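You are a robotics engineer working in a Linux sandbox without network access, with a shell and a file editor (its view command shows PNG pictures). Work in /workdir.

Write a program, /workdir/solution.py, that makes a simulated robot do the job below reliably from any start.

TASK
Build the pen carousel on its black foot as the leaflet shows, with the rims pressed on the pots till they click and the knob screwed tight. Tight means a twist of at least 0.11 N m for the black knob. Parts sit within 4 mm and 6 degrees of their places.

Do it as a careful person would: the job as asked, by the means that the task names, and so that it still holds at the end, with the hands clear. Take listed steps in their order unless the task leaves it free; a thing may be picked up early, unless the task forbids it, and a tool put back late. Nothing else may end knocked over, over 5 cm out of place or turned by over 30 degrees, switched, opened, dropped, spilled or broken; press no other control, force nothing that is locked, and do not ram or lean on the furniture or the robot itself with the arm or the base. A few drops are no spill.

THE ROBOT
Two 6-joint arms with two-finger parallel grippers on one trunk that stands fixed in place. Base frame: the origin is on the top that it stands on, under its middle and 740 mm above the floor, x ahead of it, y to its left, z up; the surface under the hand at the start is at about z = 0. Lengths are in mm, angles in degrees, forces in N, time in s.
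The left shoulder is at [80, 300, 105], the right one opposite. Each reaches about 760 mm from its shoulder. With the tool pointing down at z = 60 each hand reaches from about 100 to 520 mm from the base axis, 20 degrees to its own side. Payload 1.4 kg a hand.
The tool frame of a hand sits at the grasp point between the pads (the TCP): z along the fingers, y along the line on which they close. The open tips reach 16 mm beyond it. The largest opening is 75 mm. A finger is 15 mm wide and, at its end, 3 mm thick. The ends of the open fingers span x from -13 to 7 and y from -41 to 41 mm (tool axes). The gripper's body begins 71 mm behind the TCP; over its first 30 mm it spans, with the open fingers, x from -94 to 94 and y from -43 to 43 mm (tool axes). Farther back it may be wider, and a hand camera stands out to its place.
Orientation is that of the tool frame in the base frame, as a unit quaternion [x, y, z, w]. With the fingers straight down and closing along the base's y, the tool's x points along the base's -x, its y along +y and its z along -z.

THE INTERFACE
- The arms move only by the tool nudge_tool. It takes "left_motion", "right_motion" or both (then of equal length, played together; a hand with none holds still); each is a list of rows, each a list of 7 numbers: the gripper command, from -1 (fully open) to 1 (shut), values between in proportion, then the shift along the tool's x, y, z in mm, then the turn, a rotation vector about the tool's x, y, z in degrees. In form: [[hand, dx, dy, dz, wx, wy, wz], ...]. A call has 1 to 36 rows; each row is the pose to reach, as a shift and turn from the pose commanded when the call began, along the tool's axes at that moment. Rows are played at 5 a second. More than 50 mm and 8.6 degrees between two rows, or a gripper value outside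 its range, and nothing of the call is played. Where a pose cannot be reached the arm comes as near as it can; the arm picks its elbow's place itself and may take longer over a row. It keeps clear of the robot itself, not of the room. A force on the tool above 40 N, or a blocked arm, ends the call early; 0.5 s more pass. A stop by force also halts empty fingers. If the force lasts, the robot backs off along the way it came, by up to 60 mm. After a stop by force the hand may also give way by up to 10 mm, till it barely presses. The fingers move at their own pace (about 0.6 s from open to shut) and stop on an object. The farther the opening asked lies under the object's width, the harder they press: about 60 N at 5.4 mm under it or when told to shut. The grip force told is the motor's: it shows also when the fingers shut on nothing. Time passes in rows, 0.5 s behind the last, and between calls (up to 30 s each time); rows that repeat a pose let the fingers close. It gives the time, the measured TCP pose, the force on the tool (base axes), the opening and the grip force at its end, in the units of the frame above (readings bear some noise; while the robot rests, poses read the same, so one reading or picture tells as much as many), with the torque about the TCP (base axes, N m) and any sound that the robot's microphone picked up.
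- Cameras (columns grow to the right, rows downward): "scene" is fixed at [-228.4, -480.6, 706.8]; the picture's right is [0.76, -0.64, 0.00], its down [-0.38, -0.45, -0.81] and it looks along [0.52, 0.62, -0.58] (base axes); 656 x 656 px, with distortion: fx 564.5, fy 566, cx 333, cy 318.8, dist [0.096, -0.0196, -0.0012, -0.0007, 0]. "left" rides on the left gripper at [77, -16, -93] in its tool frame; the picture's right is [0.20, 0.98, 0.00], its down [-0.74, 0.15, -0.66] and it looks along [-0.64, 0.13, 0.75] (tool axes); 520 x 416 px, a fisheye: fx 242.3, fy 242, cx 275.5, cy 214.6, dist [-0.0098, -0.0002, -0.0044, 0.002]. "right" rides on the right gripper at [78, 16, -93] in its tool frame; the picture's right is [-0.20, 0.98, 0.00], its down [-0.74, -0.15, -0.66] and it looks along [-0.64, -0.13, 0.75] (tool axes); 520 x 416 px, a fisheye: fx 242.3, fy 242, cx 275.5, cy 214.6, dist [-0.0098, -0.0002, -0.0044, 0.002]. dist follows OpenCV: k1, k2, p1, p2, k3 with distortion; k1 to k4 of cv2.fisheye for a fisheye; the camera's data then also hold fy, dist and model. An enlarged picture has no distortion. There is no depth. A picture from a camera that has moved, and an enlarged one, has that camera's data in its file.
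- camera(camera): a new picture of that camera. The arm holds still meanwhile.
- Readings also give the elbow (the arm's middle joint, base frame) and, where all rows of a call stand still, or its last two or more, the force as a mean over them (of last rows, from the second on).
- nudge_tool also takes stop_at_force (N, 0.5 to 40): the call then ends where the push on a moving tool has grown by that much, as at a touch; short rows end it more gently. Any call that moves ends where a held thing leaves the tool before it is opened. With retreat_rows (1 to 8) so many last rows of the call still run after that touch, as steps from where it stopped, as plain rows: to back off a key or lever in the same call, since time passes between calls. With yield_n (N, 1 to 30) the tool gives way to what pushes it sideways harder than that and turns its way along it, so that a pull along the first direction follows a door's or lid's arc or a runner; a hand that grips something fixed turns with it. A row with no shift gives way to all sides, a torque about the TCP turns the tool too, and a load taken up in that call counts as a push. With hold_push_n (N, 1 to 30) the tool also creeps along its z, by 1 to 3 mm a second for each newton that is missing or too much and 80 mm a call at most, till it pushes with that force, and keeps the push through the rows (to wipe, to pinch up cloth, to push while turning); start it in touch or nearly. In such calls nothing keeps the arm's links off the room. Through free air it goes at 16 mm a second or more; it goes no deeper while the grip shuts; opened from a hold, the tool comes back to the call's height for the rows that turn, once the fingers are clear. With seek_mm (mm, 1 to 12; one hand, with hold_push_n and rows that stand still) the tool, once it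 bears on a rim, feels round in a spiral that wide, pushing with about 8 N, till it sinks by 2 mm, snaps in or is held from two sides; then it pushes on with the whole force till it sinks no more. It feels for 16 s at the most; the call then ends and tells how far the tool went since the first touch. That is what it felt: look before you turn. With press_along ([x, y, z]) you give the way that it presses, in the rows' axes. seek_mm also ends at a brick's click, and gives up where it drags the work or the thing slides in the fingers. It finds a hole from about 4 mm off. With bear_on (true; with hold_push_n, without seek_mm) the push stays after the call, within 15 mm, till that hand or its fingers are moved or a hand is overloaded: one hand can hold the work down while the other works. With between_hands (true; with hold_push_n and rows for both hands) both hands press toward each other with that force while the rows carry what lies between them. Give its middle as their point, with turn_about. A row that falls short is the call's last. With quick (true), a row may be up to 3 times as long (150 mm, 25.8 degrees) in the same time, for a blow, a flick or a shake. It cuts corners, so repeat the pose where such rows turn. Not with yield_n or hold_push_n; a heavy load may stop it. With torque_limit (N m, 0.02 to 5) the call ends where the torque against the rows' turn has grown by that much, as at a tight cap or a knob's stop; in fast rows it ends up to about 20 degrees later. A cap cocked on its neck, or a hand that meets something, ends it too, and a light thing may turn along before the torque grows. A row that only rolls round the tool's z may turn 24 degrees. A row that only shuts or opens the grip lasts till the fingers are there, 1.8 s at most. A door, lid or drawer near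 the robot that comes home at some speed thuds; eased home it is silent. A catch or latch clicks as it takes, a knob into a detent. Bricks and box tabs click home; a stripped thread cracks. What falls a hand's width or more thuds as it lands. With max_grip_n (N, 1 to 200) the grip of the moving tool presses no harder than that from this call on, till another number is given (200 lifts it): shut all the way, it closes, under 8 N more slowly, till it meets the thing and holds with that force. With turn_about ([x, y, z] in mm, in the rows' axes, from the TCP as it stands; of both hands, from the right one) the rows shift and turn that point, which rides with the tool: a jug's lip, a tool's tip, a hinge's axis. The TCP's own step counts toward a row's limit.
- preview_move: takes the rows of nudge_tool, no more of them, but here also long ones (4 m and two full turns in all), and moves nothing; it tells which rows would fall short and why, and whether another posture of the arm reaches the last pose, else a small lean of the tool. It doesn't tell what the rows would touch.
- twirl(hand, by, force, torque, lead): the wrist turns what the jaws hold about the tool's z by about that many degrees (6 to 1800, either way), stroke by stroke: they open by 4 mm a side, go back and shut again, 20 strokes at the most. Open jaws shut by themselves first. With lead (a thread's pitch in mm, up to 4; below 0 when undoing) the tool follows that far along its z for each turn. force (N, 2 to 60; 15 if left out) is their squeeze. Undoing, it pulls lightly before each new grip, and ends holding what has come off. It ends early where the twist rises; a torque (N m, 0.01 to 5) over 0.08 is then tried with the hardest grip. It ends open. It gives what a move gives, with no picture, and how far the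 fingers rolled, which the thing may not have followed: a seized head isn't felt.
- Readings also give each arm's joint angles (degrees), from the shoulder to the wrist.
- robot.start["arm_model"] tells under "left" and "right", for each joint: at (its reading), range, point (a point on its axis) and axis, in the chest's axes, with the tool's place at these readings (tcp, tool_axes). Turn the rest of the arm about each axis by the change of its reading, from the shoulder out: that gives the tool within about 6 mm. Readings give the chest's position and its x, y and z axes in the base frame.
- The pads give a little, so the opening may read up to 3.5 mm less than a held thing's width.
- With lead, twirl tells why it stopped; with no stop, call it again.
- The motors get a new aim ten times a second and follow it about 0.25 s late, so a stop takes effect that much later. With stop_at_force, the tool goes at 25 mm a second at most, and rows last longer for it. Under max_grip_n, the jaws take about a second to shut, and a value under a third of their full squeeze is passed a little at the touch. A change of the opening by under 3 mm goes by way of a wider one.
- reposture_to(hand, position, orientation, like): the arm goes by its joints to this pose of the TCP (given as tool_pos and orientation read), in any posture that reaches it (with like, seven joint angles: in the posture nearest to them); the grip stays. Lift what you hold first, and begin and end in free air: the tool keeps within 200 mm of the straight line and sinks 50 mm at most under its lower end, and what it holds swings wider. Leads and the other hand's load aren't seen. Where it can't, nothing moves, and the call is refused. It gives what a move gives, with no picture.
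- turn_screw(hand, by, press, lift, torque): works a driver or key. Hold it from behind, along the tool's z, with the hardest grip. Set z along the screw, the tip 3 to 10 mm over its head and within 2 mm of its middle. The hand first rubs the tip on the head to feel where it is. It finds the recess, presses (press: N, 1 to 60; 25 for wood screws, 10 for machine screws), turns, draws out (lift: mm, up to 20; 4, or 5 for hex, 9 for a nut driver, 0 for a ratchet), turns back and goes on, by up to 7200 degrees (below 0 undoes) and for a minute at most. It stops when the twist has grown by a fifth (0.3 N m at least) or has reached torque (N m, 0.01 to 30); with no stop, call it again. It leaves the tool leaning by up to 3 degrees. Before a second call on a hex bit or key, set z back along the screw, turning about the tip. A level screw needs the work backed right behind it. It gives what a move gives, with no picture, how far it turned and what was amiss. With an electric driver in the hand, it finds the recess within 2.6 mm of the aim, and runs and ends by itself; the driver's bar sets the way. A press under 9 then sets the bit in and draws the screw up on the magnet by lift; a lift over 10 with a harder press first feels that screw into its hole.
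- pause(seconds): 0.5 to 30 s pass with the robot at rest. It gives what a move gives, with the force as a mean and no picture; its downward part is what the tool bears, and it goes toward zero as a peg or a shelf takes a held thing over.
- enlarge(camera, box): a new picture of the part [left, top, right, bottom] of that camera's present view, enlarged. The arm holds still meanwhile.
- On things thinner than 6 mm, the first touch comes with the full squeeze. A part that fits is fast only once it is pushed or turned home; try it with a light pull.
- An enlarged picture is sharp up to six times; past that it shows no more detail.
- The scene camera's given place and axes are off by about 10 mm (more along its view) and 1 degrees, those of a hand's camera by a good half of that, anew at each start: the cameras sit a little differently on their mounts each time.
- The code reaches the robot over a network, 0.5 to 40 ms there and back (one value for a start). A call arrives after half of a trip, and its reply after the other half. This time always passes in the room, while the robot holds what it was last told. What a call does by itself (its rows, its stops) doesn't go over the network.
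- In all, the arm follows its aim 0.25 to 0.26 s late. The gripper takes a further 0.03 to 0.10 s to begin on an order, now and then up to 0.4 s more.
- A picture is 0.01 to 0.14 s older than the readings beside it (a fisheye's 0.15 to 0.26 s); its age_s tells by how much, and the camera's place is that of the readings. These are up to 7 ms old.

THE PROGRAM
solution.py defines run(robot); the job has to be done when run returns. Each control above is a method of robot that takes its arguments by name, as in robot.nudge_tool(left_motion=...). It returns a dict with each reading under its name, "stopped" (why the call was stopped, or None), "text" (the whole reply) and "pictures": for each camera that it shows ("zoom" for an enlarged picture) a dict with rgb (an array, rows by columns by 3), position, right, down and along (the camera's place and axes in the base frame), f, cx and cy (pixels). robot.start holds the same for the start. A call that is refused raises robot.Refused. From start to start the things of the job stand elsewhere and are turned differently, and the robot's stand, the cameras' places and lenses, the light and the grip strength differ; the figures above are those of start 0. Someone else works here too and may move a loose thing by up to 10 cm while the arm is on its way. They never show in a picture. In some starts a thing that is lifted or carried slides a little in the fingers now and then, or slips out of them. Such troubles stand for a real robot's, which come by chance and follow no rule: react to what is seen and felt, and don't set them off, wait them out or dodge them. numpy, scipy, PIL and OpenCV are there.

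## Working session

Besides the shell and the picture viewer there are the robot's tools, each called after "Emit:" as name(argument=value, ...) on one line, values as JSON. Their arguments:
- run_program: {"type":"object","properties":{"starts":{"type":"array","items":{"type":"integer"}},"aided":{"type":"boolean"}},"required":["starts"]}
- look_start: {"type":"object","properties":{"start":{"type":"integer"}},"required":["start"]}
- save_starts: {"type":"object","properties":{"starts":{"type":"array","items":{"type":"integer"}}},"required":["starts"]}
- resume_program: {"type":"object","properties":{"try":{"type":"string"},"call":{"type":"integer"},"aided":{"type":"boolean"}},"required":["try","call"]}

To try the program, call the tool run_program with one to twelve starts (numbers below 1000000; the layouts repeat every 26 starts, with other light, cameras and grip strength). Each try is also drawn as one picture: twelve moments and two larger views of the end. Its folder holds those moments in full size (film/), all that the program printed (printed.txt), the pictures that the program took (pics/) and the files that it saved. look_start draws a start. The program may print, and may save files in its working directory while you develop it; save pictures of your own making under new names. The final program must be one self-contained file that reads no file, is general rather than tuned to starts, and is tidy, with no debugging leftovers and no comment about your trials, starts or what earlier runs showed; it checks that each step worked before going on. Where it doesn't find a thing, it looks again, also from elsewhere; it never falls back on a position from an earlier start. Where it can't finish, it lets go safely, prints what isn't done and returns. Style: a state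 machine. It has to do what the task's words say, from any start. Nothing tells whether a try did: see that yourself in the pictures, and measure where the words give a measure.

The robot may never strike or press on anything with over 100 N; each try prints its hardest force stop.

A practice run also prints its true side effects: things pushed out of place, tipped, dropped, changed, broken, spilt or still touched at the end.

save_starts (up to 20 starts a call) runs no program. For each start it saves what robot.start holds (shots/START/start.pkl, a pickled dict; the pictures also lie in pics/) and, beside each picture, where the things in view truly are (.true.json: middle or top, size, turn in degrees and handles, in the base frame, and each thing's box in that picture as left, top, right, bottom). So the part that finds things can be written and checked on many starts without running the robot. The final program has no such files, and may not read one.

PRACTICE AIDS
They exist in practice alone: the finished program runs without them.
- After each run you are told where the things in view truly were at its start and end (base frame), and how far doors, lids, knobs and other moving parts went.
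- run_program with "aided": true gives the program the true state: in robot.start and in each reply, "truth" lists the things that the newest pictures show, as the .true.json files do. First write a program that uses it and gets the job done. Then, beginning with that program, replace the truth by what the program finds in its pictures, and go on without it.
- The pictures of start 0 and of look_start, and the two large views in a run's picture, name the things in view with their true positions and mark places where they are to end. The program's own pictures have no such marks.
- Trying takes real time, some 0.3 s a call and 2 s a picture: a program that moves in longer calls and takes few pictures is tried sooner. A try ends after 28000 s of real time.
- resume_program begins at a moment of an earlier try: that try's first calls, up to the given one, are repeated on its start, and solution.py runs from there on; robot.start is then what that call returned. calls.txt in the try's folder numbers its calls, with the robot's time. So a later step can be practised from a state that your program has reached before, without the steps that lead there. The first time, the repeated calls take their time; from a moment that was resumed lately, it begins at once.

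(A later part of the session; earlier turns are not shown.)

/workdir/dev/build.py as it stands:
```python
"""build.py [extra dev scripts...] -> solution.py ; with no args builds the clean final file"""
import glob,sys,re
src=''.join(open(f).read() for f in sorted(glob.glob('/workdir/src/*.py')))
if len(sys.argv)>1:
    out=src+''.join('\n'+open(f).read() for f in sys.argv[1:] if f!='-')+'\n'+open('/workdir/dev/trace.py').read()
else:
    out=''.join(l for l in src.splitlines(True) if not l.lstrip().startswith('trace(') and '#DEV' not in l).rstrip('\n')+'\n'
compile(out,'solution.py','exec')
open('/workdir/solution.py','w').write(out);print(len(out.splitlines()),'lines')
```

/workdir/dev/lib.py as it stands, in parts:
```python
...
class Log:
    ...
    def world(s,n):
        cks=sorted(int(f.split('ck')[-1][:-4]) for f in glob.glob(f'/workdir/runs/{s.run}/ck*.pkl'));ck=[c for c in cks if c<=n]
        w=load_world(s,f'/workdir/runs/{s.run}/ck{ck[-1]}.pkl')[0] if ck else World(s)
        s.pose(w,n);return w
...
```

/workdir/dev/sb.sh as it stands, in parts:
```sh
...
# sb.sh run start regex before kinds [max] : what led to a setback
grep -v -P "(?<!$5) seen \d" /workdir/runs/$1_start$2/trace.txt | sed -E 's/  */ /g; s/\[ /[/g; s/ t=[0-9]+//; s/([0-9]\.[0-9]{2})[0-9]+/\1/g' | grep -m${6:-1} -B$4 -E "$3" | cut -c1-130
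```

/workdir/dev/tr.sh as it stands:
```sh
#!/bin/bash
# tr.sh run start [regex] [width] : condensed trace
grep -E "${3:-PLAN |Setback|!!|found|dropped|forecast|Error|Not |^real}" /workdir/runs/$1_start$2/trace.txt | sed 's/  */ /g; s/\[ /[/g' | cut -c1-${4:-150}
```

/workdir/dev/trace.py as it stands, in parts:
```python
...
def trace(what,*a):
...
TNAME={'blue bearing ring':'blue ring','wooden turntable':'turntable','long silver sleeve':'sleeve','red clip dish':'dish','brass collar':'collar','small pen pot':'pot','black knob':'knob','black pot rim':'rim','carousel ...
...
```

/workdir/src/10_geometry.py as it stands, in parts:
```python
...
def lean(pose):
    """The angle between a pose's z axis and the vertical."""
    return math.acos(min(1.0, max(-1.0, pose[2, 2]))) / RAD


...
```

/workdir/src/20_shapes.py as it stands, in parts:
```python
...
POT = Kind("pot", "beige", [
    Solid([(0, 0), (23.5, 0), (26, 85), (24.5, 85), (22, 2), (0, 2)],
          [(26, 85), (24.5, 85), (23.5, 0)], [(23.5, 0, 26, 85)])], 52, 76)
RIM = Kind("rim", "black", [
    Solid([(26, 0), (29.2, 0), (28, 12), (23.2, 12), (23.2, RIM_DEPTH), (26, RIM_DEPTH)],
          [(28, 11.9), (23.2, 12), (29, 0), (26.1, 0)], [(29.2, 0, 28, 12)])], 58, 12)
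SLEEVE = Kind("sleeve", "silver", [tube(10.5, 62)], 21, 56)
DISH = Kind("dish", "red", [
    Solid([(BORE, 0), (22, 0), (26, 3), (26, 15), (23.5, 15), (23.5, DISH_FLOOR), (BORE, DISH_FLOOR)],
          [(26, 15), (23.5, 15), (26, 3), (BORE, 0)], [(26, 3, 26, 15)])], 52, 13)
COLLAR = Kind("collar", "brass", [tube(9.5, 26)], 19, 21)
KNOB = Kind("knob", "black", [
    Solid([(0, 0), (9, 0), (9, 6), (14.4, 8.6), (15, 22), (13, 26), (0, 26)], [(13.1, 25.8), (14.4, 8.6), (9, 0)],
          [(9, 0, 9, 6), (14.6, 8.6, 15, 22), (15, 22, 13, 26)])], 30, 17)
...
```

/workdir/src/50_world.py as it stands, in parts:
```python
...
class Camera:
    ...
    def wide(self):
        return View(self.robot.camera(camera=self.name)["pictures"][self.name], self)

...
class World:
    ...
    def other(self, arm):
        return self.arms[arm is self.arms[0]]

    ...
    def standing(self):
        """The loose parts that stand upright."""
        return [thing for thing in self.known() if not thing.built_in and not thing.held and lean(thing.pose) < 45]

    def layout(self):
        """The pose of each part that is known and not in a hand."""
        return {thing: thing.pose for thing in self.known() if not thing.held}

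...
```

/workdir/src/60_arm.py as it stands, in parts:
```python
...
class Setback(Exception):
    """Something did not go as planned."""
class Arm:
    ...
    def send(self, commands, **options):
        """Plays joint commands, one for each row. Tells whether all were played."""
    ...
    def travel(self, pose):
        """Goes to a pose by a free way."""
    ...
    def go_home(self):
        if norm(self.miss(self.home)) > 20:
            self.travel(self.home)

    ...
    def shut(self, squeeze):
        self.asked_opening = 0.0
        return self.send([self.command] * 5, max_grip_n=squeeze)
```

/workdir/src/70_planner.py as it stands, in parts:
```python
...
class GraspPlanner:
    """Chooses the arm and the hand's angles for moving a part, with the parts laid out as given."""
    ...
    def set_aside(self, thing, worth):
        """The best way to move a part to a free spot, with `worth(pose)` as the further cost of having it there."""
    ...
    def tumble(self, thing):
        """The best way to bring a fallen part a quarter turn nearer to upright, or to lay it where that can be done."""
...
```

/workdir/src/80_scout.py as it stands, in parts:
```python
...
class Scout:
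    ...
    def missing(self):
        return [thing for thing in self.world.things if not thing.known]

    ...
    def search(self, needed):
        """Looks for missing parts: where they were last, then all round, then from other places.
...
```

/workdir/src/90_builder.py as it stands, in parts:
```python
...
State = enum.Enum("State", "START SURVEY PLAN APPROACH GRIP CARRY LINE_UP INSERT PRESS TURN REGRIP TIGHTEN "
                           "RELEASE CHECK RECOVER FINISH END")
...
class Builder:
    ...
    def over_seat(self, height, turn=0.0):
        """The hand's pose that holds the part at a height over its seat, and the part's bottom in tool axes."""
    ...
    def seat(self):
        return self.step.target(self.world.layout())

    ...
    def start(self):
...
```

View /tmp/m.png

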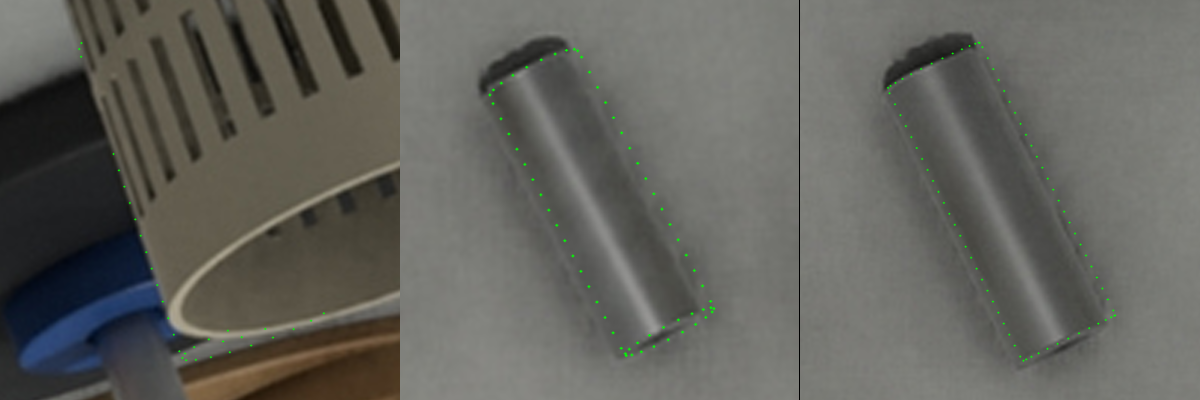

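```bash
cd /workdir && cat > dev/x7.py <<'EOF'
class Dropper(Builder):
    def __init__(s,robot):
        super().__init__(robot);s.rng=np.random.default_rng(int(abs(np.sum(robot.start['left_tool_pos']))*10))
        s.todo=[[POT,SLEEVE,COLLAR,KNOB,RIM,DISH,POT][i] for i in s.rng.permutation(7)][:4];s.dropping=False;s.tries=0
    def plan(s):
        w=s.world;s.tries+=1
        if s.tries<7 and s.scout.missing():s.scout.search(needed=s.tries<3)
        if not w.foot.known:return State.END if s.tries>3 else State.PLAN
        w.foot.built_in=True;now=GraspPlanner(w,w.layout());g=None;s.dropping=False
        for t,p in now.layout.items():
            if lean(p)>45 and s.tries<7 and g is None:
                g=now.tumble(t)
                if g.cost==math.inf:print('TEST no tumble',t.kind.name);g=None
        if g is None:
            print('TEST result tries',s.tries,'missing',[t.kind.name for t in s.scout.missing()],'fallen',[t.kind.name for t,p in now.layout.items() if lean(p)>45],'true',[(TNAME[x['name']],x['tilt']) for x in ALL.values() if x['tilt']>10])
            s.tries=s.setbacks=0
            while g is None:
                if not s.todo:return State.END
                k=s.todo.pop();ts=[t for t in w.standing() if t.kind is k]
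                g=now.set_aside(ts[s.rng.integers(len(ts))],lambda p:0) if ts else None
            s.dropping=True
        s.grasp=g;s.arm,s.thing,s.step,s.retries=g.arm,g.thing,g.step,0
        trace("PLAN","DROP" if s.dropping else "TUMBLE",g.thing.kind.name,g.thing.middle,round(lean(g.thing.pose)),"->",s.seat(),g.arm.name,g.tilt,g.pick_azimuth,g.place_azimuth,g.new_tilt,round(g.cost,1))
        w.other(s.arm).go_home();return State.APPROACH
    def carry(s):
        if not s.dropping:return super().carry()
        a=s.arm;s.dropping=False;flat=s.thing.kind in(RIM,DISH)
        if flat:s.grasp.new_tilt=s.grasp.tilt+75
        a.travel(s.over_seat(125 if flat else s.rng.uniform(70,130))[0]);s.grasp.new_tilt=None
        a.asked_opening=min(75,s.thing.kind.width+12);a.send([a.command+[0,0,0,0,d,0] for d in(2,4,4)]);a.send([a.command]*3);a.shut(15)
        s.world.scene.wide();a.camera.wide();print('TEST dropped',s.thing.kind.name,[(TNAME[x['name']],x['centre'],x['tilt']) for x in ALL.values() if x['tilt']>10])
        raise Setback('let fall')
ALL={}
def run(robot):
    note=robot.note
    def note2(r):
        note(r)
        for n in {x['name'] for x in r.get('truth') or [] if x['name'] in TNAME and r.get('pictures')}:
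            ALL[n]=max((x for x in r['truth'] if x['name']==n),key=lambda x:x['tilt'])
    robot.note=note2
    Dropper(robot).run()
EOF
python3 dev/build.py dev/x7.py
```

```text
2475 lines
```

Emit:
run_program(starts=[26,27,28,29,30,31,32,33], aided=true)

```text
start 26: the program ran to its end; ended at 426 s after 265 calls; force stops 0; side effects: none; picture: runs/022_start26/film.png
truly, at the start (base frame, mm): blue bearing ring middle [442.0, 318.0, 6.0], turned -170.0 degrees; wooden turntable middle [310.0, 420.0, 19.0], turned -90.0 degrees; long silver sleeve middle [439.0, 423.0, 31.0], turned -17.0 degrees; red clip dish middle [123.0, 133.0, 8.0], turned 106.0 degrees; brass collar middle [462.0, 267.0, 13.0], turned -63.0 degrees; small pen pot middle [235.0, -54.0, 43.0], turned -7.0 degrees; small pen pot middle [314.0, 85.0, 43.0], turned -82.0 degrees; small pen pot middle [416.0, 164.0, 43.0], turned -150.0 degrees; black knob middle [184.0, 291.0, 13.0], turned -152.0 degrees; black pot rim middle [143.0, 21.0, 6.0], turned -146.0 degrees; black pot rim middle [351.0, -3.0, 6.0], turned 98.0 degrees; black pot rim middle [455.0, 6.0, 6.0], turned 81.0 degrees; yellow foam core middle [365.0, -190.0, 7.0], turned -90.0 degrees; carousel foot middle [300.0, 220.0, 84.0], turned -90.0 degrees; white sole plate middle [445.0, -190.0, 9.0], turned -90.0 degrees; eraser shell middle [285.0, -190.0, 10.0], turned -90.0 degrees
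truly, at the end (base frame, mm): blue bearing ring middle [442.0, 318.0, 6.0], turned -170.0 degrees; wooden turntable middle [310.0, 420.0, 19.0], turned -90.0 degrees; long silver sleeve middle [220.0, 77.0, 31.0], turned -91.0 degrees; red clip dish middle [123.0, 133.0, 8.0], turned 106.0 degrees; brass collar middle [462.0, 267.0, 13.0], turned -63.0 degrees; small pen pot middle [247.0, -3.0, 43.0], turned -7.0 degrees; small pen pot middle [314.0, 85.0, 43.0], turned -82.0 degrees; small pen pot middle [466.0, 142.0, 43.0], turned -39.0 degrees; black knob middle [400.0, 71.0, 13.0], turned 103.0 degrees; black pot rim middle [143.0, 21.0, 6.0], turned -146.0 degrees; black pot rim middle [351.0, -3.0, 6.0], turned 98.0 degrees; black pot rim middle [455.0, 6.0, 6.0], turned 81.0 degrees; leaflet middle [605.0, 188.0, 133.0], turned -90.0 degrees; carousel foot middle [300.0, 220.0, 84.0], turned -90.0 degrees; round magnet middle [210.0, -230.0, 6.0], turned 90.0 degrees; round magnet middle [210.0, -175.0, 6.0], turned 90.0 degrees
#265 t=426 STATE PLAN
TEST result tries 7 missing [] fallen [] true []
real 618 cpu 136 calls 265 t 425.8

start 27: the program ran to its end; ended at 361 s after 201 calls; force stops 0; side effects: none; picture: runs/022_start27/film.png
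truly, at the start (base frame, mm): blue bearing ring middle [433.0, 175.0, 6.0], turned 102.0 degrees; wooden turntable middle [254.0, 313.0, 19.0], turned -95.0 degrees; long silver sleeve middle [453.0, 111.0, 31.0], turned -111.0 degrees; red clip dish middle [451.0, 288.0, 8.0], turned -145.0 degrees; brass collar middle [245.0, -25.0, 13.0], turned -125.0 degrees; small pen pot middle [161.0, 86.0, 43.0], turned 41.0 degrees; small pen pot middle [381.0, -1.0, 43.0], turned 79.0 degrees; small pen pot middle [470.0, 16.0, 43.0], turned 69.0 degrees; black knob middle [332.0, -98.0, 13.0], turned 86.0 degrees; black pot rim middle [131.0, -134.0, 6.0], turned 172.0 degrees; black pot rim middle [221.0, -101.0, 6.0], turned -72.0 degrees; black pot rim middle [474.0, -154.0, 6.0], turned 2.0 degrees; yellow foam core middle [365.0, -290.0, 7.0], turned -90.0 degrees; white sole plate middle [445.0, -290.0, 9.0], turned -90.0 degrees; grey felt pad middle [380.0, -182.0, 7.0], turned -90.0 degrees; eraser shell middle [285.0, -290.0, 10.0], turned -90.0 degrees
truly, at the end (base frame, mm): blue bearing ring middle [433.0, 175.0, 6.0], turned 102.0 degrees; wooden turntable middle [254.0, 313.0, 19.0], turned -95.0 degrees; long silver sleeve middle [453.0, 111.0, 31.0], turned -111.0 degrees; red clip dish middle [451.0, 288.0, 8.0], turned -145.0 degrees; brass collar middle [151.0, -29.0, 13.0], turned -95.0 degrees; small pen pot middle [161.0, 86.0, 43.0], turned 41.0 degrees; small pen pot middle [381.0, -1.0, 43.0], turned 79.0 degrees; small pen pot middle [426.0, -78.0, 43.0], turned -2.0 degrees; black knob middle [332.0, -98.0, 13.0], turned 86.0 degrees; black pot rim middle [131.0, -134.0, 6.0], turned 172.0 degrees; black pot rim middle [221.0, -101.0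, 6.0], turned -72.0 degrees; black pot rim middle [474.0, -154.0, 6.0], turned 2.0 degrees; leaflet middle [619.0, 140.0, 133.0], turned -90.0 degrees; carousel foot middle [300.0, 120.0, 84.0], turned -90.0 degrees; round magnet middle [210.0, -220.0, 6.0], turned 90.0 degrees; round magnet middle [210.0, -275.0, 6.0], turned 90.0 degrees
#201 t=361 STATE PLAN
TEST result tries 1 missing [] fallen [] true []
real 504 cpu 105 calls 201 t 360.8

start 28: the program ran to its end; ended at 306 s after 282 calls; force stops 0; side effects: none; picture: runs/022_start28/film.png
truly, at the start (base frame, mm): blue bearing ring middle [132.0, 227.0, 6.0], turned 74.0 degrees; wooden turntable middle [324.0, 304.0, 19.0], turned -98.0 degrees; long silver sleeve middle [273.0, -2.0, 31.0], turned -118.0 degrees; red clip dish middle [438.0, 137.0, 8.0], turned 91.0 degrees; brass collar middle [344.0, 12.0, 13.0], turned 11.0 degrees; small pen pot middle [455.0, -142.0, 43.0], turned 83.0 degrees; small pen pot middle [137.0, 126.0, 43.0], turned -108.0 degrees; small pen pot middle [452.0, -61.0, 43.0], turned -128.0 degrees; black knob middle [467.0, 57.0, 13.0], turned -46.0 degrees; black pot rim middle [96.0, 2.0, 6.0], turned -162.0 degrees; black pot rim middle [90.0, -117.0, 6.0], turned -5.0 degrees; black pot rim middle [240.0, -71.0, 6.0], turned -5.0 degrees; yellow foam core middle [365.0, -290.0, 7.0], turned -90.0 degrees; white sole plate middle [445.0, -290.0, 9.0], turned -90.0 degrees; grey felt pad middle [380.0, -182.0, 7.0], turned -90.0 degrees; eraser shell middle [285.0, -290.0, 10.0], turned -90.0 degrees
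truly, at the end (base frame, mm): blue bearing ring middle [132.0, 227.0, 6.0], turned 74.0 degrees; wooden turntable middle [324.0, 304.0, 19.0], turned -98.0 degrees; long silver sleeve middle [127.0, 96.0, 31.0], turned 167.0 degrees; red clip dish middle [438.0, 137.0, 8.0], turned 91.0 degrees; brass collar middle [344.0, 12.0, 13.0], turned 11.0 degrees; small pen pot middle [455.0, -142.0, 43.0], turned 83.0 degrees; small pen pot middle [376.0, -58.0, 43.0], turned 78.0 degrees; small pen pot middle [452.0, -61.0, 43.0], turned -128.0 degrees; black knob middle [175.0, -32.0, 13.0], turned -31.0 degrees; black pot rim middle [96.0, 2.0, 6.0], turned -162.0 degrees; black pot rim middle [90.0, -117.0, 6.0], turned -5.0 degrees; black pot rim middle [240.0, -71.0, 6.0], turned -5.0 degrees; carousel foot middle [300.0, 120.0, 84.0], turned -90.0 degrees; leaflet middle [618.0, 152.0, 133.0], turned -90.0 degrees; round magnet middle [210.0, -220.0, 6.0], turned 90.0 degrees; round magnet middle [210.0, -275.0, 6.0], turned 90.0 degrees
#282 t=306 STATE PLAN
TEST result tries 1 missing [] fallen [] true []
real 493 cpu 87 calls 282 t 305.8

start 29: the program ran to its end; ended at 783 s after 445 calls; force stops 0; side effects: none; picture: runs/022_start29/film.png
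truly, at the start (base frame, mm): blue bearing ring middle [186.0, 131.0, 6.0], turned -103.0 degrees; wooden turntable middle [373.0, 414.0, 19.0], turned 168.0 degrees; long silver sleeve middle [475.0, 20.0, 31.0], turned 85.0 degrees; red clip dish middle [457.0, 196.0, 8.0], turned -162.0 degrees; brass collar middle [228.0, 323.0, 13.0], turned -177.0 degrees; small pen pot middle [294.0, 109.0, 43.0], turned -168.0 degrees; small pen pot middle [460.0, 109.0, 43.0], turned 144.0 degrees; black knob middle [139.0, 189.0, 13.0], turned 150.0 degrees; black pot rim middle [277.0, -7.0, 6.0], turned 91.0 degrees; black pot rim middle [74.0, 122.0, 6.0], turned -179.0 degrees; black pot rim middle [368.0, 22.0, 6.0], turned -105.0 degrees; carousel foot middle [300.0, 220.0, 84.0], turned -90.0 degrees; yellow foam core middle [365.0, -190.0, 7.0], turned -90.0 degrees; white sole plate middle [445.0, -190.0, 9.0], turned -90.0 degrees; eraser shell middle [285.0, -190.0, 10.0], turned -90.0 degrees; leaflet middle [619.0, 240.0, 133.0], turned -90.0 degrees
truly, at the end (base frame, mm): blue bearing ring middle [186.0, 131.0, 6.0], turned -103.0 degrees; wooden turntable middle [373.0, 414.0, 19.0], turned 168.0 degrees; long silver sleeve middle [507.0, 0.0, 10.0], turned 55.0 degrees; red clip dish middle [458.0, 196.0, 8.0], turned -163.0 degrees; brass collar middle [228.0, 323.0, 13.0], turned -177.0 degrees; small pen pot middle [404.0, 44.0, 25.0], turned -149.0 degrees; small pen pot middle [294.0, 109.0, 43.0], turned -168.0 degrees; small pen pot middle [462.0, 109.0, 43.0], turned 145.0 degrees; black knob middle [450.0, 296.0, 13.0], turned -178.0 degrees; black pot rim middle [277.0, -7.0, 6.0], turned 91.0 degrees; black pot rim middle [74.0, 122.0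, 6.0], turned -179.0 degrees; black pot rim middle [359.0, 14.0, 6.0], turned -104.0 degrees; grey felt pad middle [380.0, -82.0, 7.0], turned -90.0 degrees; grey felt pad middle [300.0, -82.0, 7.0], turned -90.0 degrees; white sole plate middle [445.0, -190.0, 9.0], turned -90.0 degrees; yellow foam core middle [365.0, -190.0, 7.0], turned -90.0 degrees
#445 t=783 STATE PLAN
TEST result tries 7 missing [] fallen ['pot', 'rim', 'sleeve'] true [('sleeve', 90), ('pot', 88)]
real 1043 cpu 324 calls 445 t 782.7

start 30: the program ran to its end; ended at 203 s after 133 calls; force stops 0; side effects: none; picture: runs/022_start30/film.png
truly, at the start (base frame, mm): blue bearing ring middle [342.0, 377.0, 6.0], turned 126.0 degrees; wooden turntable middle [637.0, 470.0, 19.0], turned 136.0 degrees; long silver sleeve middle [601.0, 339.0, 31.0], turned -126.0 degrees; red clip dish middle [566.0, 172.0, 8.0], turned 0.0 degrees; brass collar middle [383.0, 350.0, 13.0], turned 140.0 degrees; small pen pot middle [388.0, 245.0, 43.0], turned -68.0 degrees; small pen pot middle [451.0, 194.0, 43.0], turned 57.0 degrees; small pen pot middle [498.0, 113.0, 43.0], turned 67.0 degrees; black knob middle [394.0, 120.0, 13.0], turned 103.0 degrees; black pot rim middle [235.0, 337.0, 6.0], turned -132.0 degrees; black pot rim middle [436.0, 422.0, 6.0], turned 82.0 degrees; black pot rim middle [455.0, -18.0, 6.0], turned 175.0 degrees; carousel foot middle [509.0, 297.0, 84.0], turned -135.0 degrees; leaflet middle [343.0, -336.0, 133.0], turned -135.0 degrees; grey felt pad middle [296.0, 83.0, 7.0], turned -135.0 degrees; round magnet middle [205.0, 120.0, 6.0], turned 45.0 degrees
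truly, at the end (base frame, mm): blue bearing ring middle [342.0, 377.0, 6.0], turned 126.0 degrees; wooden turntable middle [637.0, 470.0, 19.0], turned 136.0 degrees; long silver sleeve middle [601.0, 339.0, 31.0], turned -126.0 degrees; red clip dish middle [566.0, 172.0, 8.0], turned 0.0 degrees; brass collar middle [338.0, 173.0, 13.0], turned 110.0 degrees; small pen pot middle [337.0, 271.0, 43.0], turned -53.0 degrees; small pen pot middle [451.0, 194.0, 43.0], turned 57.0 degrees; small pen pot middle [498.0, 113.0, 43.0], turned 67.0 degrees; black knob middle [386.0, 97.0, 13.0], turned 103.0 degrees; black pot rim middle [237.0, 337.0, 6.0], turned -132.0 degrees; black pot rim middle [436.0, 422.0, 6.0], turned 82.0 degrees; black pot rim middle [455.0, -18.0, 6.0], turned 175.0 degrees; round magnet middle [205.0, 120.0, 6.0], turned 45.0 degrees; leaflet middle [343.0, -336.0, 133.0], turned -135.0 degrees; grey felt pad middle [296.0, 83.0, 7.0], turned -135.0 degrees; round magnet middle [166.0, 81.0, 6.0], turned 45.0 degrees
#133 t=203 STATE PLAN
TEST result tries 1 missing [] fallen [] true []
real 342 cpu 80 calls 133 t 203.1

start 31: the program ran to its end; ended at 888 s after 598 calls; force stops 0; side effects: none; picture: runs/022_start31/film.png
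truly, at the start (base frame, mm): blue bearing ring middle [194.0, 124.0, 6.0], turned -131.0 degrees; wooden turntable middle [255.0, 314.0, 19.0], turned -113.0 degrees; long silver sleeve middle [362.0, -8.0, 31.0], turned -151.0 degrees; red clip dish middle [412.0, 128.0, 8.0], turned 97.0 degrees; brass collar middle [245.0, 8.0, 13.0], turned 21.0 degrees; small pen pot middle [121.0, 60.0, 43.0], turned 167.0 degrees; small pen pot middle [47.0, -119.0, 43.0], turned 27.0 degrees; small pen pot middle [458.0, 301.0, 43.0], turned -80.0 degrees; black knob middle [303.0, -30.0, 13.0], turned -27.0 degrees; black pot rim middle [478.0, -170.0, 6.0], turned -130.0 degrees; black pot rim middle [267.0, -108.0, 6.0], turned 79.0 degrees; black pot rim middle [457.0, 47.0, 6.0], turned -103.0 degrees; yellow foam core middle [365.0, -290.0, 7.0], turned -90.0 degrees; white sole plate middle [445.0, -290.0, 9.0], turned -90.0 degrees; grey felt pad middle [380.0, -182.0, 7.0], turned -90.0 degrees; eraser shell middle [285.0, -290.0, 10.0], turned -90.0 degrees
truly, at the end (base frame, mm): blue bearing ring middle [194.0, 124.0, 6.0], turned -131.0 degrees; wooden turntable middle [255.0, 314.0, 19.0], turned -113.0 degrees; long silver sleeve middle [362.0, -8.0, 31.0], turned -151.0 degrees; red clip dish middle [413.0, 128.0, 8.0], turned 97.0 degrees; brass collar middle [249.0, 11.0, 13.0], turned 11.0 degrees; small pen pot middle [119.0, 61.0, 43.0], turned 168.0 degrees; small pen pot middle [427.0, -66.0, 24.0], turned -17.0 degrees; small pen pot middle [458.0, 301.0, 43.0], turned -80.0 degrees; black knob middle [151.0, -54.0, 13.0], turned -87.0 degrees; black pot rim middle [478.0, -170.0, 6.0], turned -130.0 degrees; black pot rim middle [280.0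, -137.0, 13.0], turned 73.0 degrees; black pot rim middle [457.0, 47.0, 6.0], turned -103.0 degrees; grey felt pad middle [380.0, -182.0, 7.0], turned -90.0 degrees; carousel foot middle [300.0, 120.0, 84.0], turned -90.0 degrees; grey felt pad middle [301.0, -184.0, 7.0], turned -91.0 degrees; leaflet middle [619.0, 140.0, 133.0], turned -90.0 degrees
#598 t=888 STATE PLAN
TEST result tries 7 missing [] fallen ['pot'] true [('rim', 14), ('pot', 88)]
real 1060 cpu 227 calls 598 t 887.7

start 32: the program ran to its end; ended at 569 s after 191 calls; force stops 0; side effects: none; picture: runs/022_start32/film.png
truly, at the start (base frame, mm): blue bearing ring middle [135.0, 179.0, 6.0], turned -88.0 degrees; wooden turntable middle [335.0, 302.0, 19.0], turned -90.0 degrees; long silver sleeve middle [164.0, 284.0, 31.0], turned -84.0 degrees; red clip dish middle [413.0, 153.0, 8.0], turned 85.0 degrees; brass collar middle [238.0, -14.0, 13.0], turned -81.0 degrees; small pen pot middle [175.0, 63.0, 43.0], turned 48.0 degrees; small pen pot middle [331.0, -11.0, 43.0], turned 11.0 degrees; small pen pot middle [463.0, 67.0, 43.0], turned 155.0 degrees; black knob middle [180.0, -42.0, 13.0], turned 83.0 degrees; black pot rim middle [206.0, -116.0, 6.0], turned 65.0 degrees; black pot rim middle [358.0, -95.0, 6.0], turned 106.0 degrees; black pot rim middle [508.0, -162.0, 6.0], turned -4.0 degrees; yellow foam core middle [365.0, -290.0, 7.0], turned -90.0 degrees; white sole plate middle [445.0, -290.0, 9.0], turned -90.0 degrees; grey felt pad middle [380.0, -182.0, 7.0], turned -90.0 degrees; eraser shell middle [285.0, -290.0, 10.0], turned -90.0 degrees
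truly, at the end (base frame, mm): blue bearing ring middle [135.0, 179.0, 6.0], turned -88.0 degrees; wooden turntable middle [335.0, 302.0, 19.0], turned -90.0 degrees; long silver sleeve middle [164.0, 284.0, 31.0], turned -84.0 degrees; red clip dish middle [413.0, 153.0, 8.0], turned 85.0 degrees; brass collar middle [238.0, -14.0, 13.0], turned -81.0 degrees; small pen pot middle [322.0, -106.0, 43.0], turned 35.0 degrees; small pen pot middle [331.0, -11.0, 43.0], turned 11.0 degrees; small pen pot middle [463.0, 67.0, 43.0], turned 155.0 degrees; black knob middle [180.0, -42.0, 13.0], turned 83.0 degrees; black pot rim middle [206.0, -116.0, 6.0], turned 65.0 degrees; black pot rim middle [483.0, -46.0, 6.0], turned 158.0 degrees; black pot rim middle [508.0, -162.0, 6.0], turned -4.0 degrees; grey felt pad middle [300.0, -182.0, 7.0], turned -90.0 degrees; grey felt pad middle [380.0, -182.0, 7.0], turned -90.0 degrees; round magnet middle [210.0, -220.0, 6.0], turned 90.0 degrees; yellow foam core middle [365.0, -290.0, 7.0], turned -90.0 degrees
#191 t=568 STATE PLAN
TEST result tries 1 missing [] fallen [] true []
real 902 cpu 411 calls 191 t 568.5

start 33: the program ran to its end; ended at 154 s after 87 calls; force stops 0; side effects: none; picture: runs/022_start33/film.png
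truly, at the start (base frame, mm): blue bearing ring middle [187.0, 137.0, 6.0], turned 13.0 degrees; wooden turntable middle [293.0, 303.0, 19.0], turned -85.0 degrees; long silver sleeve middle [399.0, 180.0, 31.0], turned 7.0 degrees; red clip dish middle [457.0, 57.0, 8.0], turned 160.0 degrees; brass collar middle [453.0, 262.0, 13.0], turned 136.0 degrees; small pen pot middle [238.0, -20.0, 43.0], turned -65.0 degrees; small pen pot middle [160.0, 95.0, 43.0], turned 4.0 degrees; small pen pot middle [428.0, -28.0, 43.0], turned 0.0 degrees; black knob middle [162.0, -23.0, 13.0], turned -81.0 degrees; black pot rim middle [142.0, -94.0, 6.0], turned -168.0 degrees; black pot rim middle [327.0, -108.0, 6.0], turned 89.0 degrees; black pot rim middle [344.0, -31.0, 6.0], turned -89.0 degrees; yellow foam core middle [365.0, -290.0, 7.0], turned -90.0 degrees; white sole plate middle [445.0, -290.0, 9.0], turned -90.0 degrees; grey felt pad middle [380.0, -182.0, 7.0], turned -90.0 degrees; eraser shell middle [285.0, -290.0, 10.0], turned -90.0 degrees
truly, at the end (base frame, mm): blue bearing ring middle [187.0, 137.0, 6.0], turned 13.0 degrees; wooden turntable middle [293.0, 303.0, 19.0], turned -85.0 degrees; long silver sleeve middle [399.0, 180.0, 31.0], turned 7.0 degrees; red clip dish middle [458.0, 57.0, 8.0], turned 159.0 degrees; brass collar middle [453.0, 262.0, 13.0], turned 136.0 degrees; small pen pot middle [238.0, -20.0, 43.0], turned -65.0 degrees; small pen pot middle [160.0, 95.0, 43.0], turned 4.0 degrees; small pen pot middle [428.0, -28.0, 43.0], turned 0.0 degrees; black knob middle [401.0, 245.0, 13.0], turned 69.0 degrees; black pot rim middle [142.0, -94.0, 6.0], turned -168.0 degrees; black pot rim middle [327.0, -108.0, 6.0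], turned 89.0 degrees; black pot rim middle [344.0, -31.0, 6.0], turned -89.0 degrees; carousel foot middle [300.0, 120.0, 84.0], turned -90.0 degrees; round magnet middle [210.0, -275.0, 6.0], turned 90.0 degrees; round magnet middle [210.0, -220.0, 6.0], turned 90.0 degrees; leaflet middle [616.0, 138.0, 133.0], turned -89.0 degrees
      [87] right+ knob seen 1.00 sup 0.73 col 1.00 sur 0.8 tw [-2.1 -3.9  4.1  0.2  0.1 -0.1] 
TEST result tries 1 missing [] fallen [] true []
real 293 cpu 62 calls 87 t 142.4
```

```bash
cd /workdir && for s in 26 27 28 30 32 33; do echo "== $s"; dev/tr.sh 022 $s "PLAN [DT]|Setback: [^l]|!!|found|dropped|TEST|Error" 130 | sed -E 's/ t=[0-9]+//; s/\.[0-9]*//g'; done
```

```text
== 26
 #7 found blue ring [444 334 6] 0 0
 #7 found pot [319 103 32] 3 0
 #7 found foot [305 239 18] 2 0
 #7 found dish [127 150 9] 2 0
 #7 found pot [427 188 38] 1 0
 #7 found collar [471 290 14] 0 0
 #7 found rim [147 36 6] 1 0
 #7 found sleeve [444 443 36] 1 0
 #7 found knob [187 308 16 ] 1 0
 #12 found turntable [312 434 11] 1 0
 #18 found rim [462 29 5] 1 0
 #21 found pot [249 -47 35] 2 0
 #21 found rim [361 10 6] 1 0
TEST result tries 1 missing [] fallen [] true []
 #45 PLAN DROP sleeve [446 435 30] 0 -> [233 79 0 ] left 35 210 135 None 0
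TEST dropped sleeve []
 #66 found sleeve [226 81 36] 0 0
TEST result tries 1 missing [] fallen [] true []
 #71 PLAN DROP pot [246 -46 42] 0 -> [257 4 0 ] left 30 120 120 None 0
TEST dropped pot []
 #89 found pot [256 2 45] 0 0
TEST result tries 1 missing [] fallen [] true []
 #91 PLAN DROP knob [189 299 12] 0 -> [407 79 0 ] left 10 225 120 None 1
 !! call 105 None ['heard: thud']
TEST dropped knob []
 #112 found knob [411 81 11 ] 1 0
TEST result tries 1 missing [] fallen [] true []
 #115 PLAN DROP pot [427 175 42] 0 -> [458 154 0 ] left 30 180 165 None 0
 !! call 126 None ['heard: thud']
TEST dropped pot [('pot', [418, 162, 25], 88)]
 #133 found pot [428 174 22] 88 0
 #135 PLAN TUMBLE pot [425 172 25 ] 88 -> [457 154 0 ] left 38 173 270 -52 4
Setback: the left arm has no free way
Setback: the left arm has no free way
Setback: the left arm has no free way
 #157 PLAN TUMBLE pot [425 172 24] 88 -> [457 154 0 ] left 38 178 270 -52 3
Setback: the left arm has no free way
Setback: the left arm has no free way
Setback: the left arm has no free way
 #177 PLAN TUMBLE pot [421 170 25] 89 -> [457 154 0 ] left 38 170 270 -52 2
Setback: the left arm has no free way
Setback: the left arm has no free way
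Setback: the left arm has no free way
 #200 PLAN TUMBLE pot [418 170 24] 88 -> [457 154 0 ] left 38 169 270 -52 2
Setback: the left arm has no free way
 #222 PLAN TUMBLE pot [417 170 24] 89 -> [457 154 0 ] left 38 168 270 -52 3
Setback: the left arm has no free way
 #244 PLAN TUMBLE pot [416 171 24] 88 -> [457 154 0 ] left 38 182 270 -52 4
TEST result tries 7 missing [] fallen [] true []
== 27
 #7 found blue ring [428 160 6] 0 0
 #7 found foot [293 106 14] 2 0
 #7 found dish [461 280 10] 0 0
 #7 found pot [169 79 37] 1 0
 #7 found pot [398 -10 30] 1 0
 #7 found pot [483 9 49] 1 0
 #7 found sleeve [464 103 35] 1 0
 #7 found rim [485 -164 7 ] 2 0
 #7 found knob [341 -106 12] 1 0
 #7 found collar [253 -32 11] 1 0
 #19 found rim [227 -105 6 ] 1 0
 #23 found turntable [259 310 4] 1 0
 #23 found rim [133 -138 5] 0 0
TEST result tries 1 missing [] fallen [] true []
 #45 PLAN DROP rim [129 -135 5] 0 -> [377 241 0 ] left 30 90 165 None 0
Setback: the left arm has no free way
Setback: the left arm has no free way
Setback: the left arm has no free way
TEST result tries 1 missing [] fallen [] true []
 #67 PLAN DROP pot [470 11 42] 0 -> [376 242 0 ] left 30 180 165 None 0
 !! call 85 None ['heard: thud']
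TEST dropped pot []
 #92 found pot [369 241 52] 179 0
 #94 PLAN TUMBLE pot [373 242 43] 179 -> [300 -32 0 ] right 54 270 105 -26 10
 #120 PLAN TUMBLE pot [299 -33 24] 94 -> [300 -32 0 ] left 38 102 15 -52 3
Setback: the pot is no longer where it was
 #134 found pot [299 -32 24] 89 0
 #135 PLAN TUMBLE pot [300 -32 25 ] 88 -> [425 -81 0 ] right -25 104 210 65 1
TEST result tries 4 missing [] fallen [] true []
 #158 PLAN DROP collar [243 -27 13 ] 0 -> [150 -32 0 ] left 30 90 120 None 0
 !! call 173 None ['heard: thud']
TEST dropped collar []
 #181 found collar [149 -31 12] 1 0
TEST result tries 1 missing [] fallen [] true []
 #182 PLAN DROP dish [453 284 7] 0 -> [425 268 0 ] left 30 165 180 None 1
Setback: the left arm has no free way
Setback: the left arm has no free way
Setback: the left arm has no free way
TEST result tries 1 missing [] fallen [] true []
== 28
 #7 found foot [293 112 14] 1 0
 #7 found rim [86 -120 1] 1 0
 #7 found sleeve [270 -3 28 ] 0 0
 #7 found pot [461 -143 31] 2 0
 #7 found rim [93 0 2] 2 0
 #7 found pot [135 128 33] 2 0
 #7 found dish [439 140 9 ] 1 0
 #7 found collar [345 13 10] 1 0
 #7 found rim [235 -74 10] 1 0
 #7 found pot [459 -58 36] 1 0
 #7 found knob [469 59 13] 1 0
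 #7 found turntable [313 298 18] 0 0
 #153 found blue ring [283 -289 5] 0 0
 #154 dropped blue ring [283 -289 6 ]
 #167 found blue ring [126 232 6 ] 0 0
TEST result tries 1 missing [] fallen [] true []
 #168 PLAN DROP pot [134 126 42] 1 -> [348 -104 0 ] left 30 45 120 None 1
 !! call 181 None ['heard: thud']
TEST dropped pot [('pot', [269, -144, 24], 88)]
 #188 found pot [266 -144 19] 89 0
 #190 PLAN TUMBLE pot [265 -144 21] 89 -> [322 -54 0 ] left -25 0 120 65 1
Setback: the left arm has no free way
 #191 PLAN TUMBLE pot [265 -144 21] 89 -> [372 -54 0 ] right -25 -14 225 65 3
TEST result tries 3 missing [] fallen [] true []
 #213 PLAN DROP knob [464 55 12] 0 -> [171 -30 0 ] left 30 90 105 None 0
TEST dropped knob []
 #237 found knob [160 -41 41] 15 0
TEST result tries 1 missing [] fallen [] true []
 #239 PLAN DROP sleeve [270 -1 30] 0 -> [122 95 0 ] left 30 120 45 None 0
 !! call 253 None ['heard: thud']
TEST dropped sleeve []
 #260 found sleeve [122 94 36] 0 0
TEST result tries 1 missing [] fallen [] true []
 #262 PLAN DROP dish [436 138 7] 0 -> [422 21 0 ] left 30 105 90 None 0
Setback: the left arm has no free way
Setback: the left arm has no free way
Setback: the left arm has no free way
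TEST result tries 1 missing [] fallen [] true []
== 30
 #7 found pot [486 110 30] 3 0
 #7 found knob [390 116 24] 1 0
 #7 found blue ring [340 374 16] 1 0
 #7 found pot [462 188 35] 1 0
 #7 found dish [564 168 24] 2 0
 #7 found rim [438 420 18] 1 0
 #7 found turntable [629 464 27] 1 0
 #7 found rim [451 -20 16] 1 0
 #8 found sleeve [506 237 42] 4 0
 #19 found sleeve [617 337 29] 0 0
 #19 found foot [518 295 7] 1 0
 #19 found collar [391 348 11 ] 1 0
 #19 found pot [396 243 41] 2 0
 #22 found rim [240 336 5] 0 0
TEST result tries 1 missing [] fallen [] true []
 #47 PLAN DROP collar [388 348 12] 0 -> [339 169 0 ] left 30 180 150 None 0
 !! call 60 None ['heard: thud']
TEST dropped collar []
 #67 found collar [347 171 5] 0 0
TEST result tries 1 missing [] fallen [] true []
 #70 PLAN DROP pot [393 244 42 ] 0 -> [339 270 0 ] left 30 165 180 None 0
 !! call 81 None ['heard: thud']
TEST dropped pot []
 #88 found pot [522 188 -32] 89 0
 #88 found pot [487 190 3] 94 0
 #91 dropped pot [471 191 21]
 #92 found pot [344 270 38] 1 0
TEST result tries 1 missing [] fallen [] true []
 #93 PLAN DROP knob [398 118 12] 0 -> [389 95 0 ] left 30 150 150 None 0
 !! call 104 None ['heard: thud']
TEST dropped knob []
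 #111 found knob [396 95 4] 0 0
TEST result tries 1 missing [] fallen [] true []
 #113 PLAN DROP rim [239 338 6] 0 -> [264 322 0 ] left 10 210 270 None 1
Setback: the left arm has no free way
Setback: the left arm has no free way
Setback: the left arm has no free way
TEST result tries 1 missing [] fallen [] true []
== 32
 #7 found blue ring [110 145 4] 0 0
 #7 found foot [275 90 2] 0 0
 #7 found sleeve [137 244 34] 0 0
 #8 found turntable [312 273 -4] 1 0
 #28 found dish [401 140 7] 2 0
 #28 found pot [321 -28 39 ] 2 0
 #28 found pot [457 50 42 ] 1 0
 #28 found collar [225 -27 13] 0 0
 #29 found pot [170 53 37] 2 0
 #32 found rim [502 -181 5] 0 0
 #32 found rim [349 -111 6] 0 0
 #32 found rim [195 -130 6] 1 0
 #32 found knob [170 -54 12] 0 0
TEST result tries 1 missing [] fallen [] true []
 #53 PLAN DROP rim [353 -96 6] 0 -> [442 -57 0 ] right 10 150 195 None 1
 !! call 67 None ['heard: thud']
TEST dropped rim []
 #74 found rim [545 -142 -33] 178 0
 #74 found rim [545 -142 -33] 178 0
 #74 found rim [483 -172 24] 92 0
 #76 dropped rim [499 -165 9]
 #83 found rim [479 -176 31 ] 85 0
 #85 dropped rim [491 -170 18]
 #89 found rim [526 367 28] 86 0
 #91 dropped rim [531 367 25 ]
 #95 found rim [479 -48 6] 1 0
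TEST result tries 1 missing [] fallen [] true []
 #96 PLAN DROP pot [169 59 42] 0 -> [368 -107 0 ] left 30 75 120 None 0
TEST dropped pot [('pot', [311, -89, 25], 88)]
 #117 found pot [312 -91 27] 90 0
 #118 PLAN TUMBLE pot [310 -89 20] 89 -> [368 -107 0 ] right -15 340 210 65 1
Setback: the rim is no longer where it was
 #130 found rim [309 -278 25] 88 0
 #132 dropped rim [308 -303 -14]
 #155 found rim [314 -186 29] 90 0
 #157 dropped rim [314 -186 29]
 #161 found rim [201 -119 6] 176 0
 #163 dropped rim [201 -119 7]
 #165 found rim [202 -120 6] 2 0
 #167 PLAN TUMBLE pot [306 -91 24] 89 -> [317 -107 0 ] right 38 160 105 -52 2
TEST result tries 3 missing [] fallen [] true []
 #187 PLAN DROP knob [175 -45 12 ] 0 -> [167 18 0 ] left 30 105 105 None 0
Setback: the right arm has no free way
TEST result tries 1 missing [] fallen [] true []
 #189 PLAN DROP sleeve [155 280 31] 0 -> [192 18 0 ] left 0 210 120 None 2
Setback: the right arm has no free way
TEST result tries 1 missing [] fallen [] true []
== 33
 #7 found pot [159 96 36] 1 0
 #7 found foot [297 131 9] 1 0
 #7 found collar [446 270 20] 1 0
 #7 found turntable [284 307 9] 0 0
 #7 found sleeve [392 186 38] 0 0
 #18 found pot [437 -27 40] 2 0
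 #18 found rim [349 -27 7] 1 0
 #18 found dish [460 62 7] 1 0
 #18 found rim [332 -107 7] 0 0
 #18 found pot [243 -23 40 ] 1 0
 #22 found blue ring [193 138 6] 1 0
 #22 found rim [150 -94 5] 0 0
 #22 found knob [169 -21 12 ] 0 0
TEST result tries 1 missing [] fallen [] true []
 #42 PLAN DROP dish [460 59 7] 0 -> [427 47 0 ] left 30 75 75 None 2
Setback: the left arm has no free way
Setback: the left arm has no free way
Setback: the left arm has no free way
TEST result tries 1 missing [] fallen [] true []
 #64 PLAN DROP knob [163 -21 12] 0 -> [401 246 0 ] left 10 30 180 None 1
 !! call 78 None ['heard: thud']
TEST dropped knob []
 #85 found knob [404 248 9 ] 0 0
TEST result tries 1 missing [] fallen [] true []
```

```bash
cd /workdir && for s in 29 31; do echo "== $s"; dev/tr.sh 022 $s "PLAN [DT]|Setback: [^l]|!!|found|dropped|TEST|Error" 130 | sed -E 's/ t=[0-9]+//; s/\.[0-9]*//g' | awk '/TEST/{p=1}p' | uniq -c | sed 's/^ *1 //'; done
```

```text
== 29
TEST result tries 1 missing [] fallen [] true []
 #48 PLAN DROP pot [152 437 42 ] 0 -> [373 109 0 ] left 30 300 150 None 0
TEST dropped pot [('sleeve', [507, 0, 10], 90), ('pot', [402, 53, 25], 88)]
 #69 found pot [473 137 24] 92 0
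 #72 dropped pot [470 132 31]
 #73 found pot [397 64 25] 89 0
 #75 PLAN TUMBLE pot [400 63 20] 88 -> [196 58 0 ] left 0 138 120 0 17
Setback: the rim is no longer where it was
 #86 found rim [364 31 4] 5 0
 #87 PLAN TUMBLE pot [401 63 23] 88 -> [196 56 0 ] left 15 122 120 15 17
Setback: the sleeve is no longer where it was
 #96 found sleeve [506 13 9] 94 0
 #97 PLAN TUMBLE pot [401 64 23] 88 -> [145 81 0 ] right 38 -57 150 -52 4
      3 Setback: the right arm has no free way
 #122 PLAN TUMBLE pot [397 57 24] 89 -> [217 80 0 ] right -25 109 240 65 4
Setback: the right arm has no free way
 #124 PLAN TUMBLE pot [397 57 24] 89 -> [367 105 0 ] right 38 -55 120 -52 4
Setback: the rim is no longer where it was
 #133 found rim [354 24 5] 175 0
 #134 dropped rim [354 25 5]
 #138 found rim [59 108 33] 103 0
 #140 dropped rim [60 112 28]
 #149 found rim [353 22 3 ] 2 0
 #150 PLAN TUMBLE pot [396 58 23] 89 -> [142 80 0 ] right 38 -55 150 -52 4
Setback: the rim is no longer where it was
TEST result tries 7 missing ['rim'] fallen ['pot', 'sleeve'] true [('sleeve', 90), ('pot', 88)]
 #156 PLAN DROP knob [131 196 12] 0 -> [442 305 0 ] left 20 165 195 None 1
 !! call 171 None ['heard: thud']
TEST dropped knob [('sleeve', [507, 0, 10], 90), ('pot', [401, 48, 24], 88)]
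 #178 found knob [448 317 9] 83 0
 #183 dropped knob [446 314 12]
 #184 found knob [441 307 13] 15 0
 #186 found rim [358 24 6] 179 0
 #187 dropped rim [357 23 7]
 #189 found rim [53 90 57] 103 0
 #190 PLAN TUMBLE pot [396 58 23] 89 -> [392 5 0 ] right -25 109 225 65 5
Setback: the right arm has no free way
 #193 PLAN TUMBLE pot [396 58 23] 89 -> [367 55 0 ] right 38 -55 120 -52 5
      3 Setback: the right arm has no free way
 #217 PLAN TUMBLE pot [398 56 25] 89 -> [367 56 0 ] right 38 -55 120 -52 5
      3 Setback: the right arm has no free way
 #240 PLAN TUMBLE pot [399 57 25] 89 -> [367 56 0 ] right 38 -55 120 -52 5
      2 Setback: the right arm has no free way
 #263 PLAN TUMBLE pot [399 55 25] 90 -> [367 56 0 ] right 38 -55 120 -52 5
Setback: the right arm has no free way
 #282 PLAN TUMBLE pot [399 54 25] 90 -> [367 56 0 ] right 38 -57 120 -52 5
Setback: the right arm has no free way
TEST result tries 7 missing [] fallen ['pot', 'rim', 'sleeve'] true [('sleeve', 90), ('pot', 88)]
 #302 PLAN DROP dish [451 210 7] 0 -> [442 206 0 ] left 30 120 120 None 0
      3 Setback: the left arm has no free way
 #326 PLAN TUMBLE pot [399 57 23] 88 -> [366 56 0 ] right 38 -56 120 -52 5
      3 Setback: the right arm has no free way
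 #348 PLAN TUMBLE pot [398 55 24] 89 -> [366 56 0 ] right 38 -55 120 -52 5
      3 Setback: the right arm has no free way
 #369 PLAN TUMBLE pot [397 52 25] 90 -> [366 56 0 ] right 38 -56 120 -52 5
Setback: the right arm has no free way
 #388 PLAN TUMBLE pot [398 52 25] 90 -> [366 56 0 ] right 38 -56 120 -52 5
Setback: the right arm has no free way
 #407 PLAN TUMBLE pot [398 52 25] 89 -> [366 56 0 ] right 38 -56 120 -52 5
Setback: the right arm has no free way
 #426 PLAN TUMBLE pot [398 53 25] 89 -> [366 56 0 ] right 38 -57 120 -52 5
Setback: the right arm has no free way
TEST result tries 7 missing [] fallen ['pot', 'rim', 'sleeve'] true [('sleeve', 90), ('pot', 88)]
== 31
TEST result tries 1 missing [] fallen [] true []
 #36 PLAN DROP pot [43 -116 42] 0 -> [151 -53 0 ] left 30 30 105 None 0
 !! call 50 None ['heard: thud']
TEST dropped pot [('pot', [161, 26, 25], 88)]
 #57 found pot [157 24 31] 94 0
 #59 dropped pot [157 24 31 ]
 #62 found pot [156 24 31] 88 0
 #64 PLAN TUMBLE pot [157 25 28] 88 -> [425 -78 0 ] right 30 254 255 30 15
 #85 PLAN TUMBLE pot [408 -77 24] 87 -> [426 220 0 ] left -25 255 165 65 4
Setback: the left arm has no free way
 #88 PLAN TUMBLE pot [408 -77 24] 87 -> [426 220 0 ] left 38 60 60 -52 4
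      3 Setback: the left arm has no free way
 #113 PLAN TUMBLE pot [413 -69 25] 88 -> [148 -104 0 ] left 38 71 225 -52 2
      3 Setback: the left arm has no free way
 #135 PLAN TUMBLE pot [412 -68 25] 89 -> [148 -104 0 ] left 38 72 225 -52 2
      2 Setback: the left arm has no free way
 #154 PLAN TUMBLE pot [416 -69 25] 89 -> [147 -104 0 ] left 38 73 225 -52 2
Setback: the left arm has no free way
TEST result tries 7 missing [] fallen ['pot'] true [('pot', 88)]
 #174 PLAN DROP knob [299 -30 12] 0 -> [146 -53 0 ] left 30 120 60 None 0
TEST dropped knob [('pot', [434, -75, 25], 88)]
 #194 found knob [142 -57 26] 67 0
 #196 dropped knob [147 -53 17 ]
 #197 found knob [147 -52 12 ] 0 0
 #198 PLAN TUMBLE pot [430 -73 24] 89 -> [296 -28 0 ] left 38 73 15 -52 1
      3 Setback: the left arm has no free way
 #221 PLAN TUMBLE pot [426 -69 25] 89 -> [296 -28 0 ] left 38 74 15 -52 1
      3 Setback: the left arm has no free way
 #243 PLAN TUMBLE pot [425 -66 26] 89 -> [296 -28 0 ] left 38 74 15 -52 1
      3 Setback: the left arm has no free way
 #263 PLAN TUMBLE pot [425 -65 25] 89 -> [295 -27 0 ] left 38 74 15 -52 1
Setback: the left arm has no free way
 #281 PLAN TUMBLE pot [425 -63 26] 89 -> [295 -27 0 ] left 38 74 15 -52 1
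Setback: the left arm has no free way
 #302 PLAN TUMBLE pot [424 -62 25] 88 -> [295 -27 0 ] left 38 74 15 -52 1
Setback: the left arm has no free way
TEST result tries 7 missing [] fallen ['pot'] true [('pot', 88)]
 #322 PLAN DROP rim [265 -107 6] 0 -> [244 -102 0 ] left 10 135 135 None 0
 !! call 335 None ['heard: thud']
TEST dropped rim [('rim', [280, -137, 13], 14), ('pot', [428, -67, 25], 88)]
 #342 found rim [280 -134 10] 13 0
 #344 PLAN TUMBLE pot [425 -61 24] 89 -> [294 -27 0 ] left 38 74 15 -52 1
      3 Setback: the left arm has no free way
 #364 PLAN TUMBLE pot [425 -59 26] 89 -> [294 -27 0 ] left 38 74 15 -52 1
      3 Setback: the left arm has no free way
 #384 PLAN TUMBLE pot [425 -58 26] 89 -> [294 -27 0 ] left 38 73 15 -52 1
      3 Setback: the left arm has no free way
 #404 PLAN TUMBLE pot [424 -58 25] 88 -> [294 -27 0 ] left 38 74 15 -52 1
Setback: the left arm has no free way
 #422 PLAN TUMBLE pot [425 -59 25] 89 -> [293 -26 0 ] left 38 74 15 -52 1
Setback: the left arm has no free way
 #442 PLAN TUMBLE pot [424 -58 25] 88 -> [293 -26 0 ] left 38 72 15 -52 1
Setback: the left arm has no free way
TEST result tries 7 missing [] fallen ['pot'] true [('rim', 14), ('pot', 88)]
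 #461 PLAN DROP dish [406 134 7] 0 -> [418 223 0 ] left 30 150 225 None 0
      3 Setback: the left arm has no free way
 #481 PLAN TUMBLE pot [425 -60 24] 88 -> [293 -26 0 ] left 38 72 15 -52 1
      3 Setback: the left arm has no free way
 #503 PLAN TUMBLE pot [425 -59 25] 89 -> [293 -27 0 ] left 38 72 15 -52 1
      3 Setback: the left arm has no free way
 #524 PLAN TUMBLE pot [426 -58 25] 89 -> [293 -27 0 ] left 38 72 15 -52 1
Setback: the left arm has no free way
 #542 PLAN TUMBLE pot [425 -58 26 ] 89 -> [293 -27 0 ] left 38 72 15 -52 1
Setback: the left arm has no free way
 #560 PLAN TUMBLE pot [425 -58 25] 89 -> [293 -27 0 ] left 38 72 15 -52 1
Setback: the left arm has no free way
 #580 PLAN TUMBLE pot [426 -58 26] 89 -> [293 -27 0 ] left 38 72 15 -52 1
Setback: the left arm has no free way
TEST result tries 7 missing [] fallen ['pot'] true [('rim', 14), ('pot', 88)]
```

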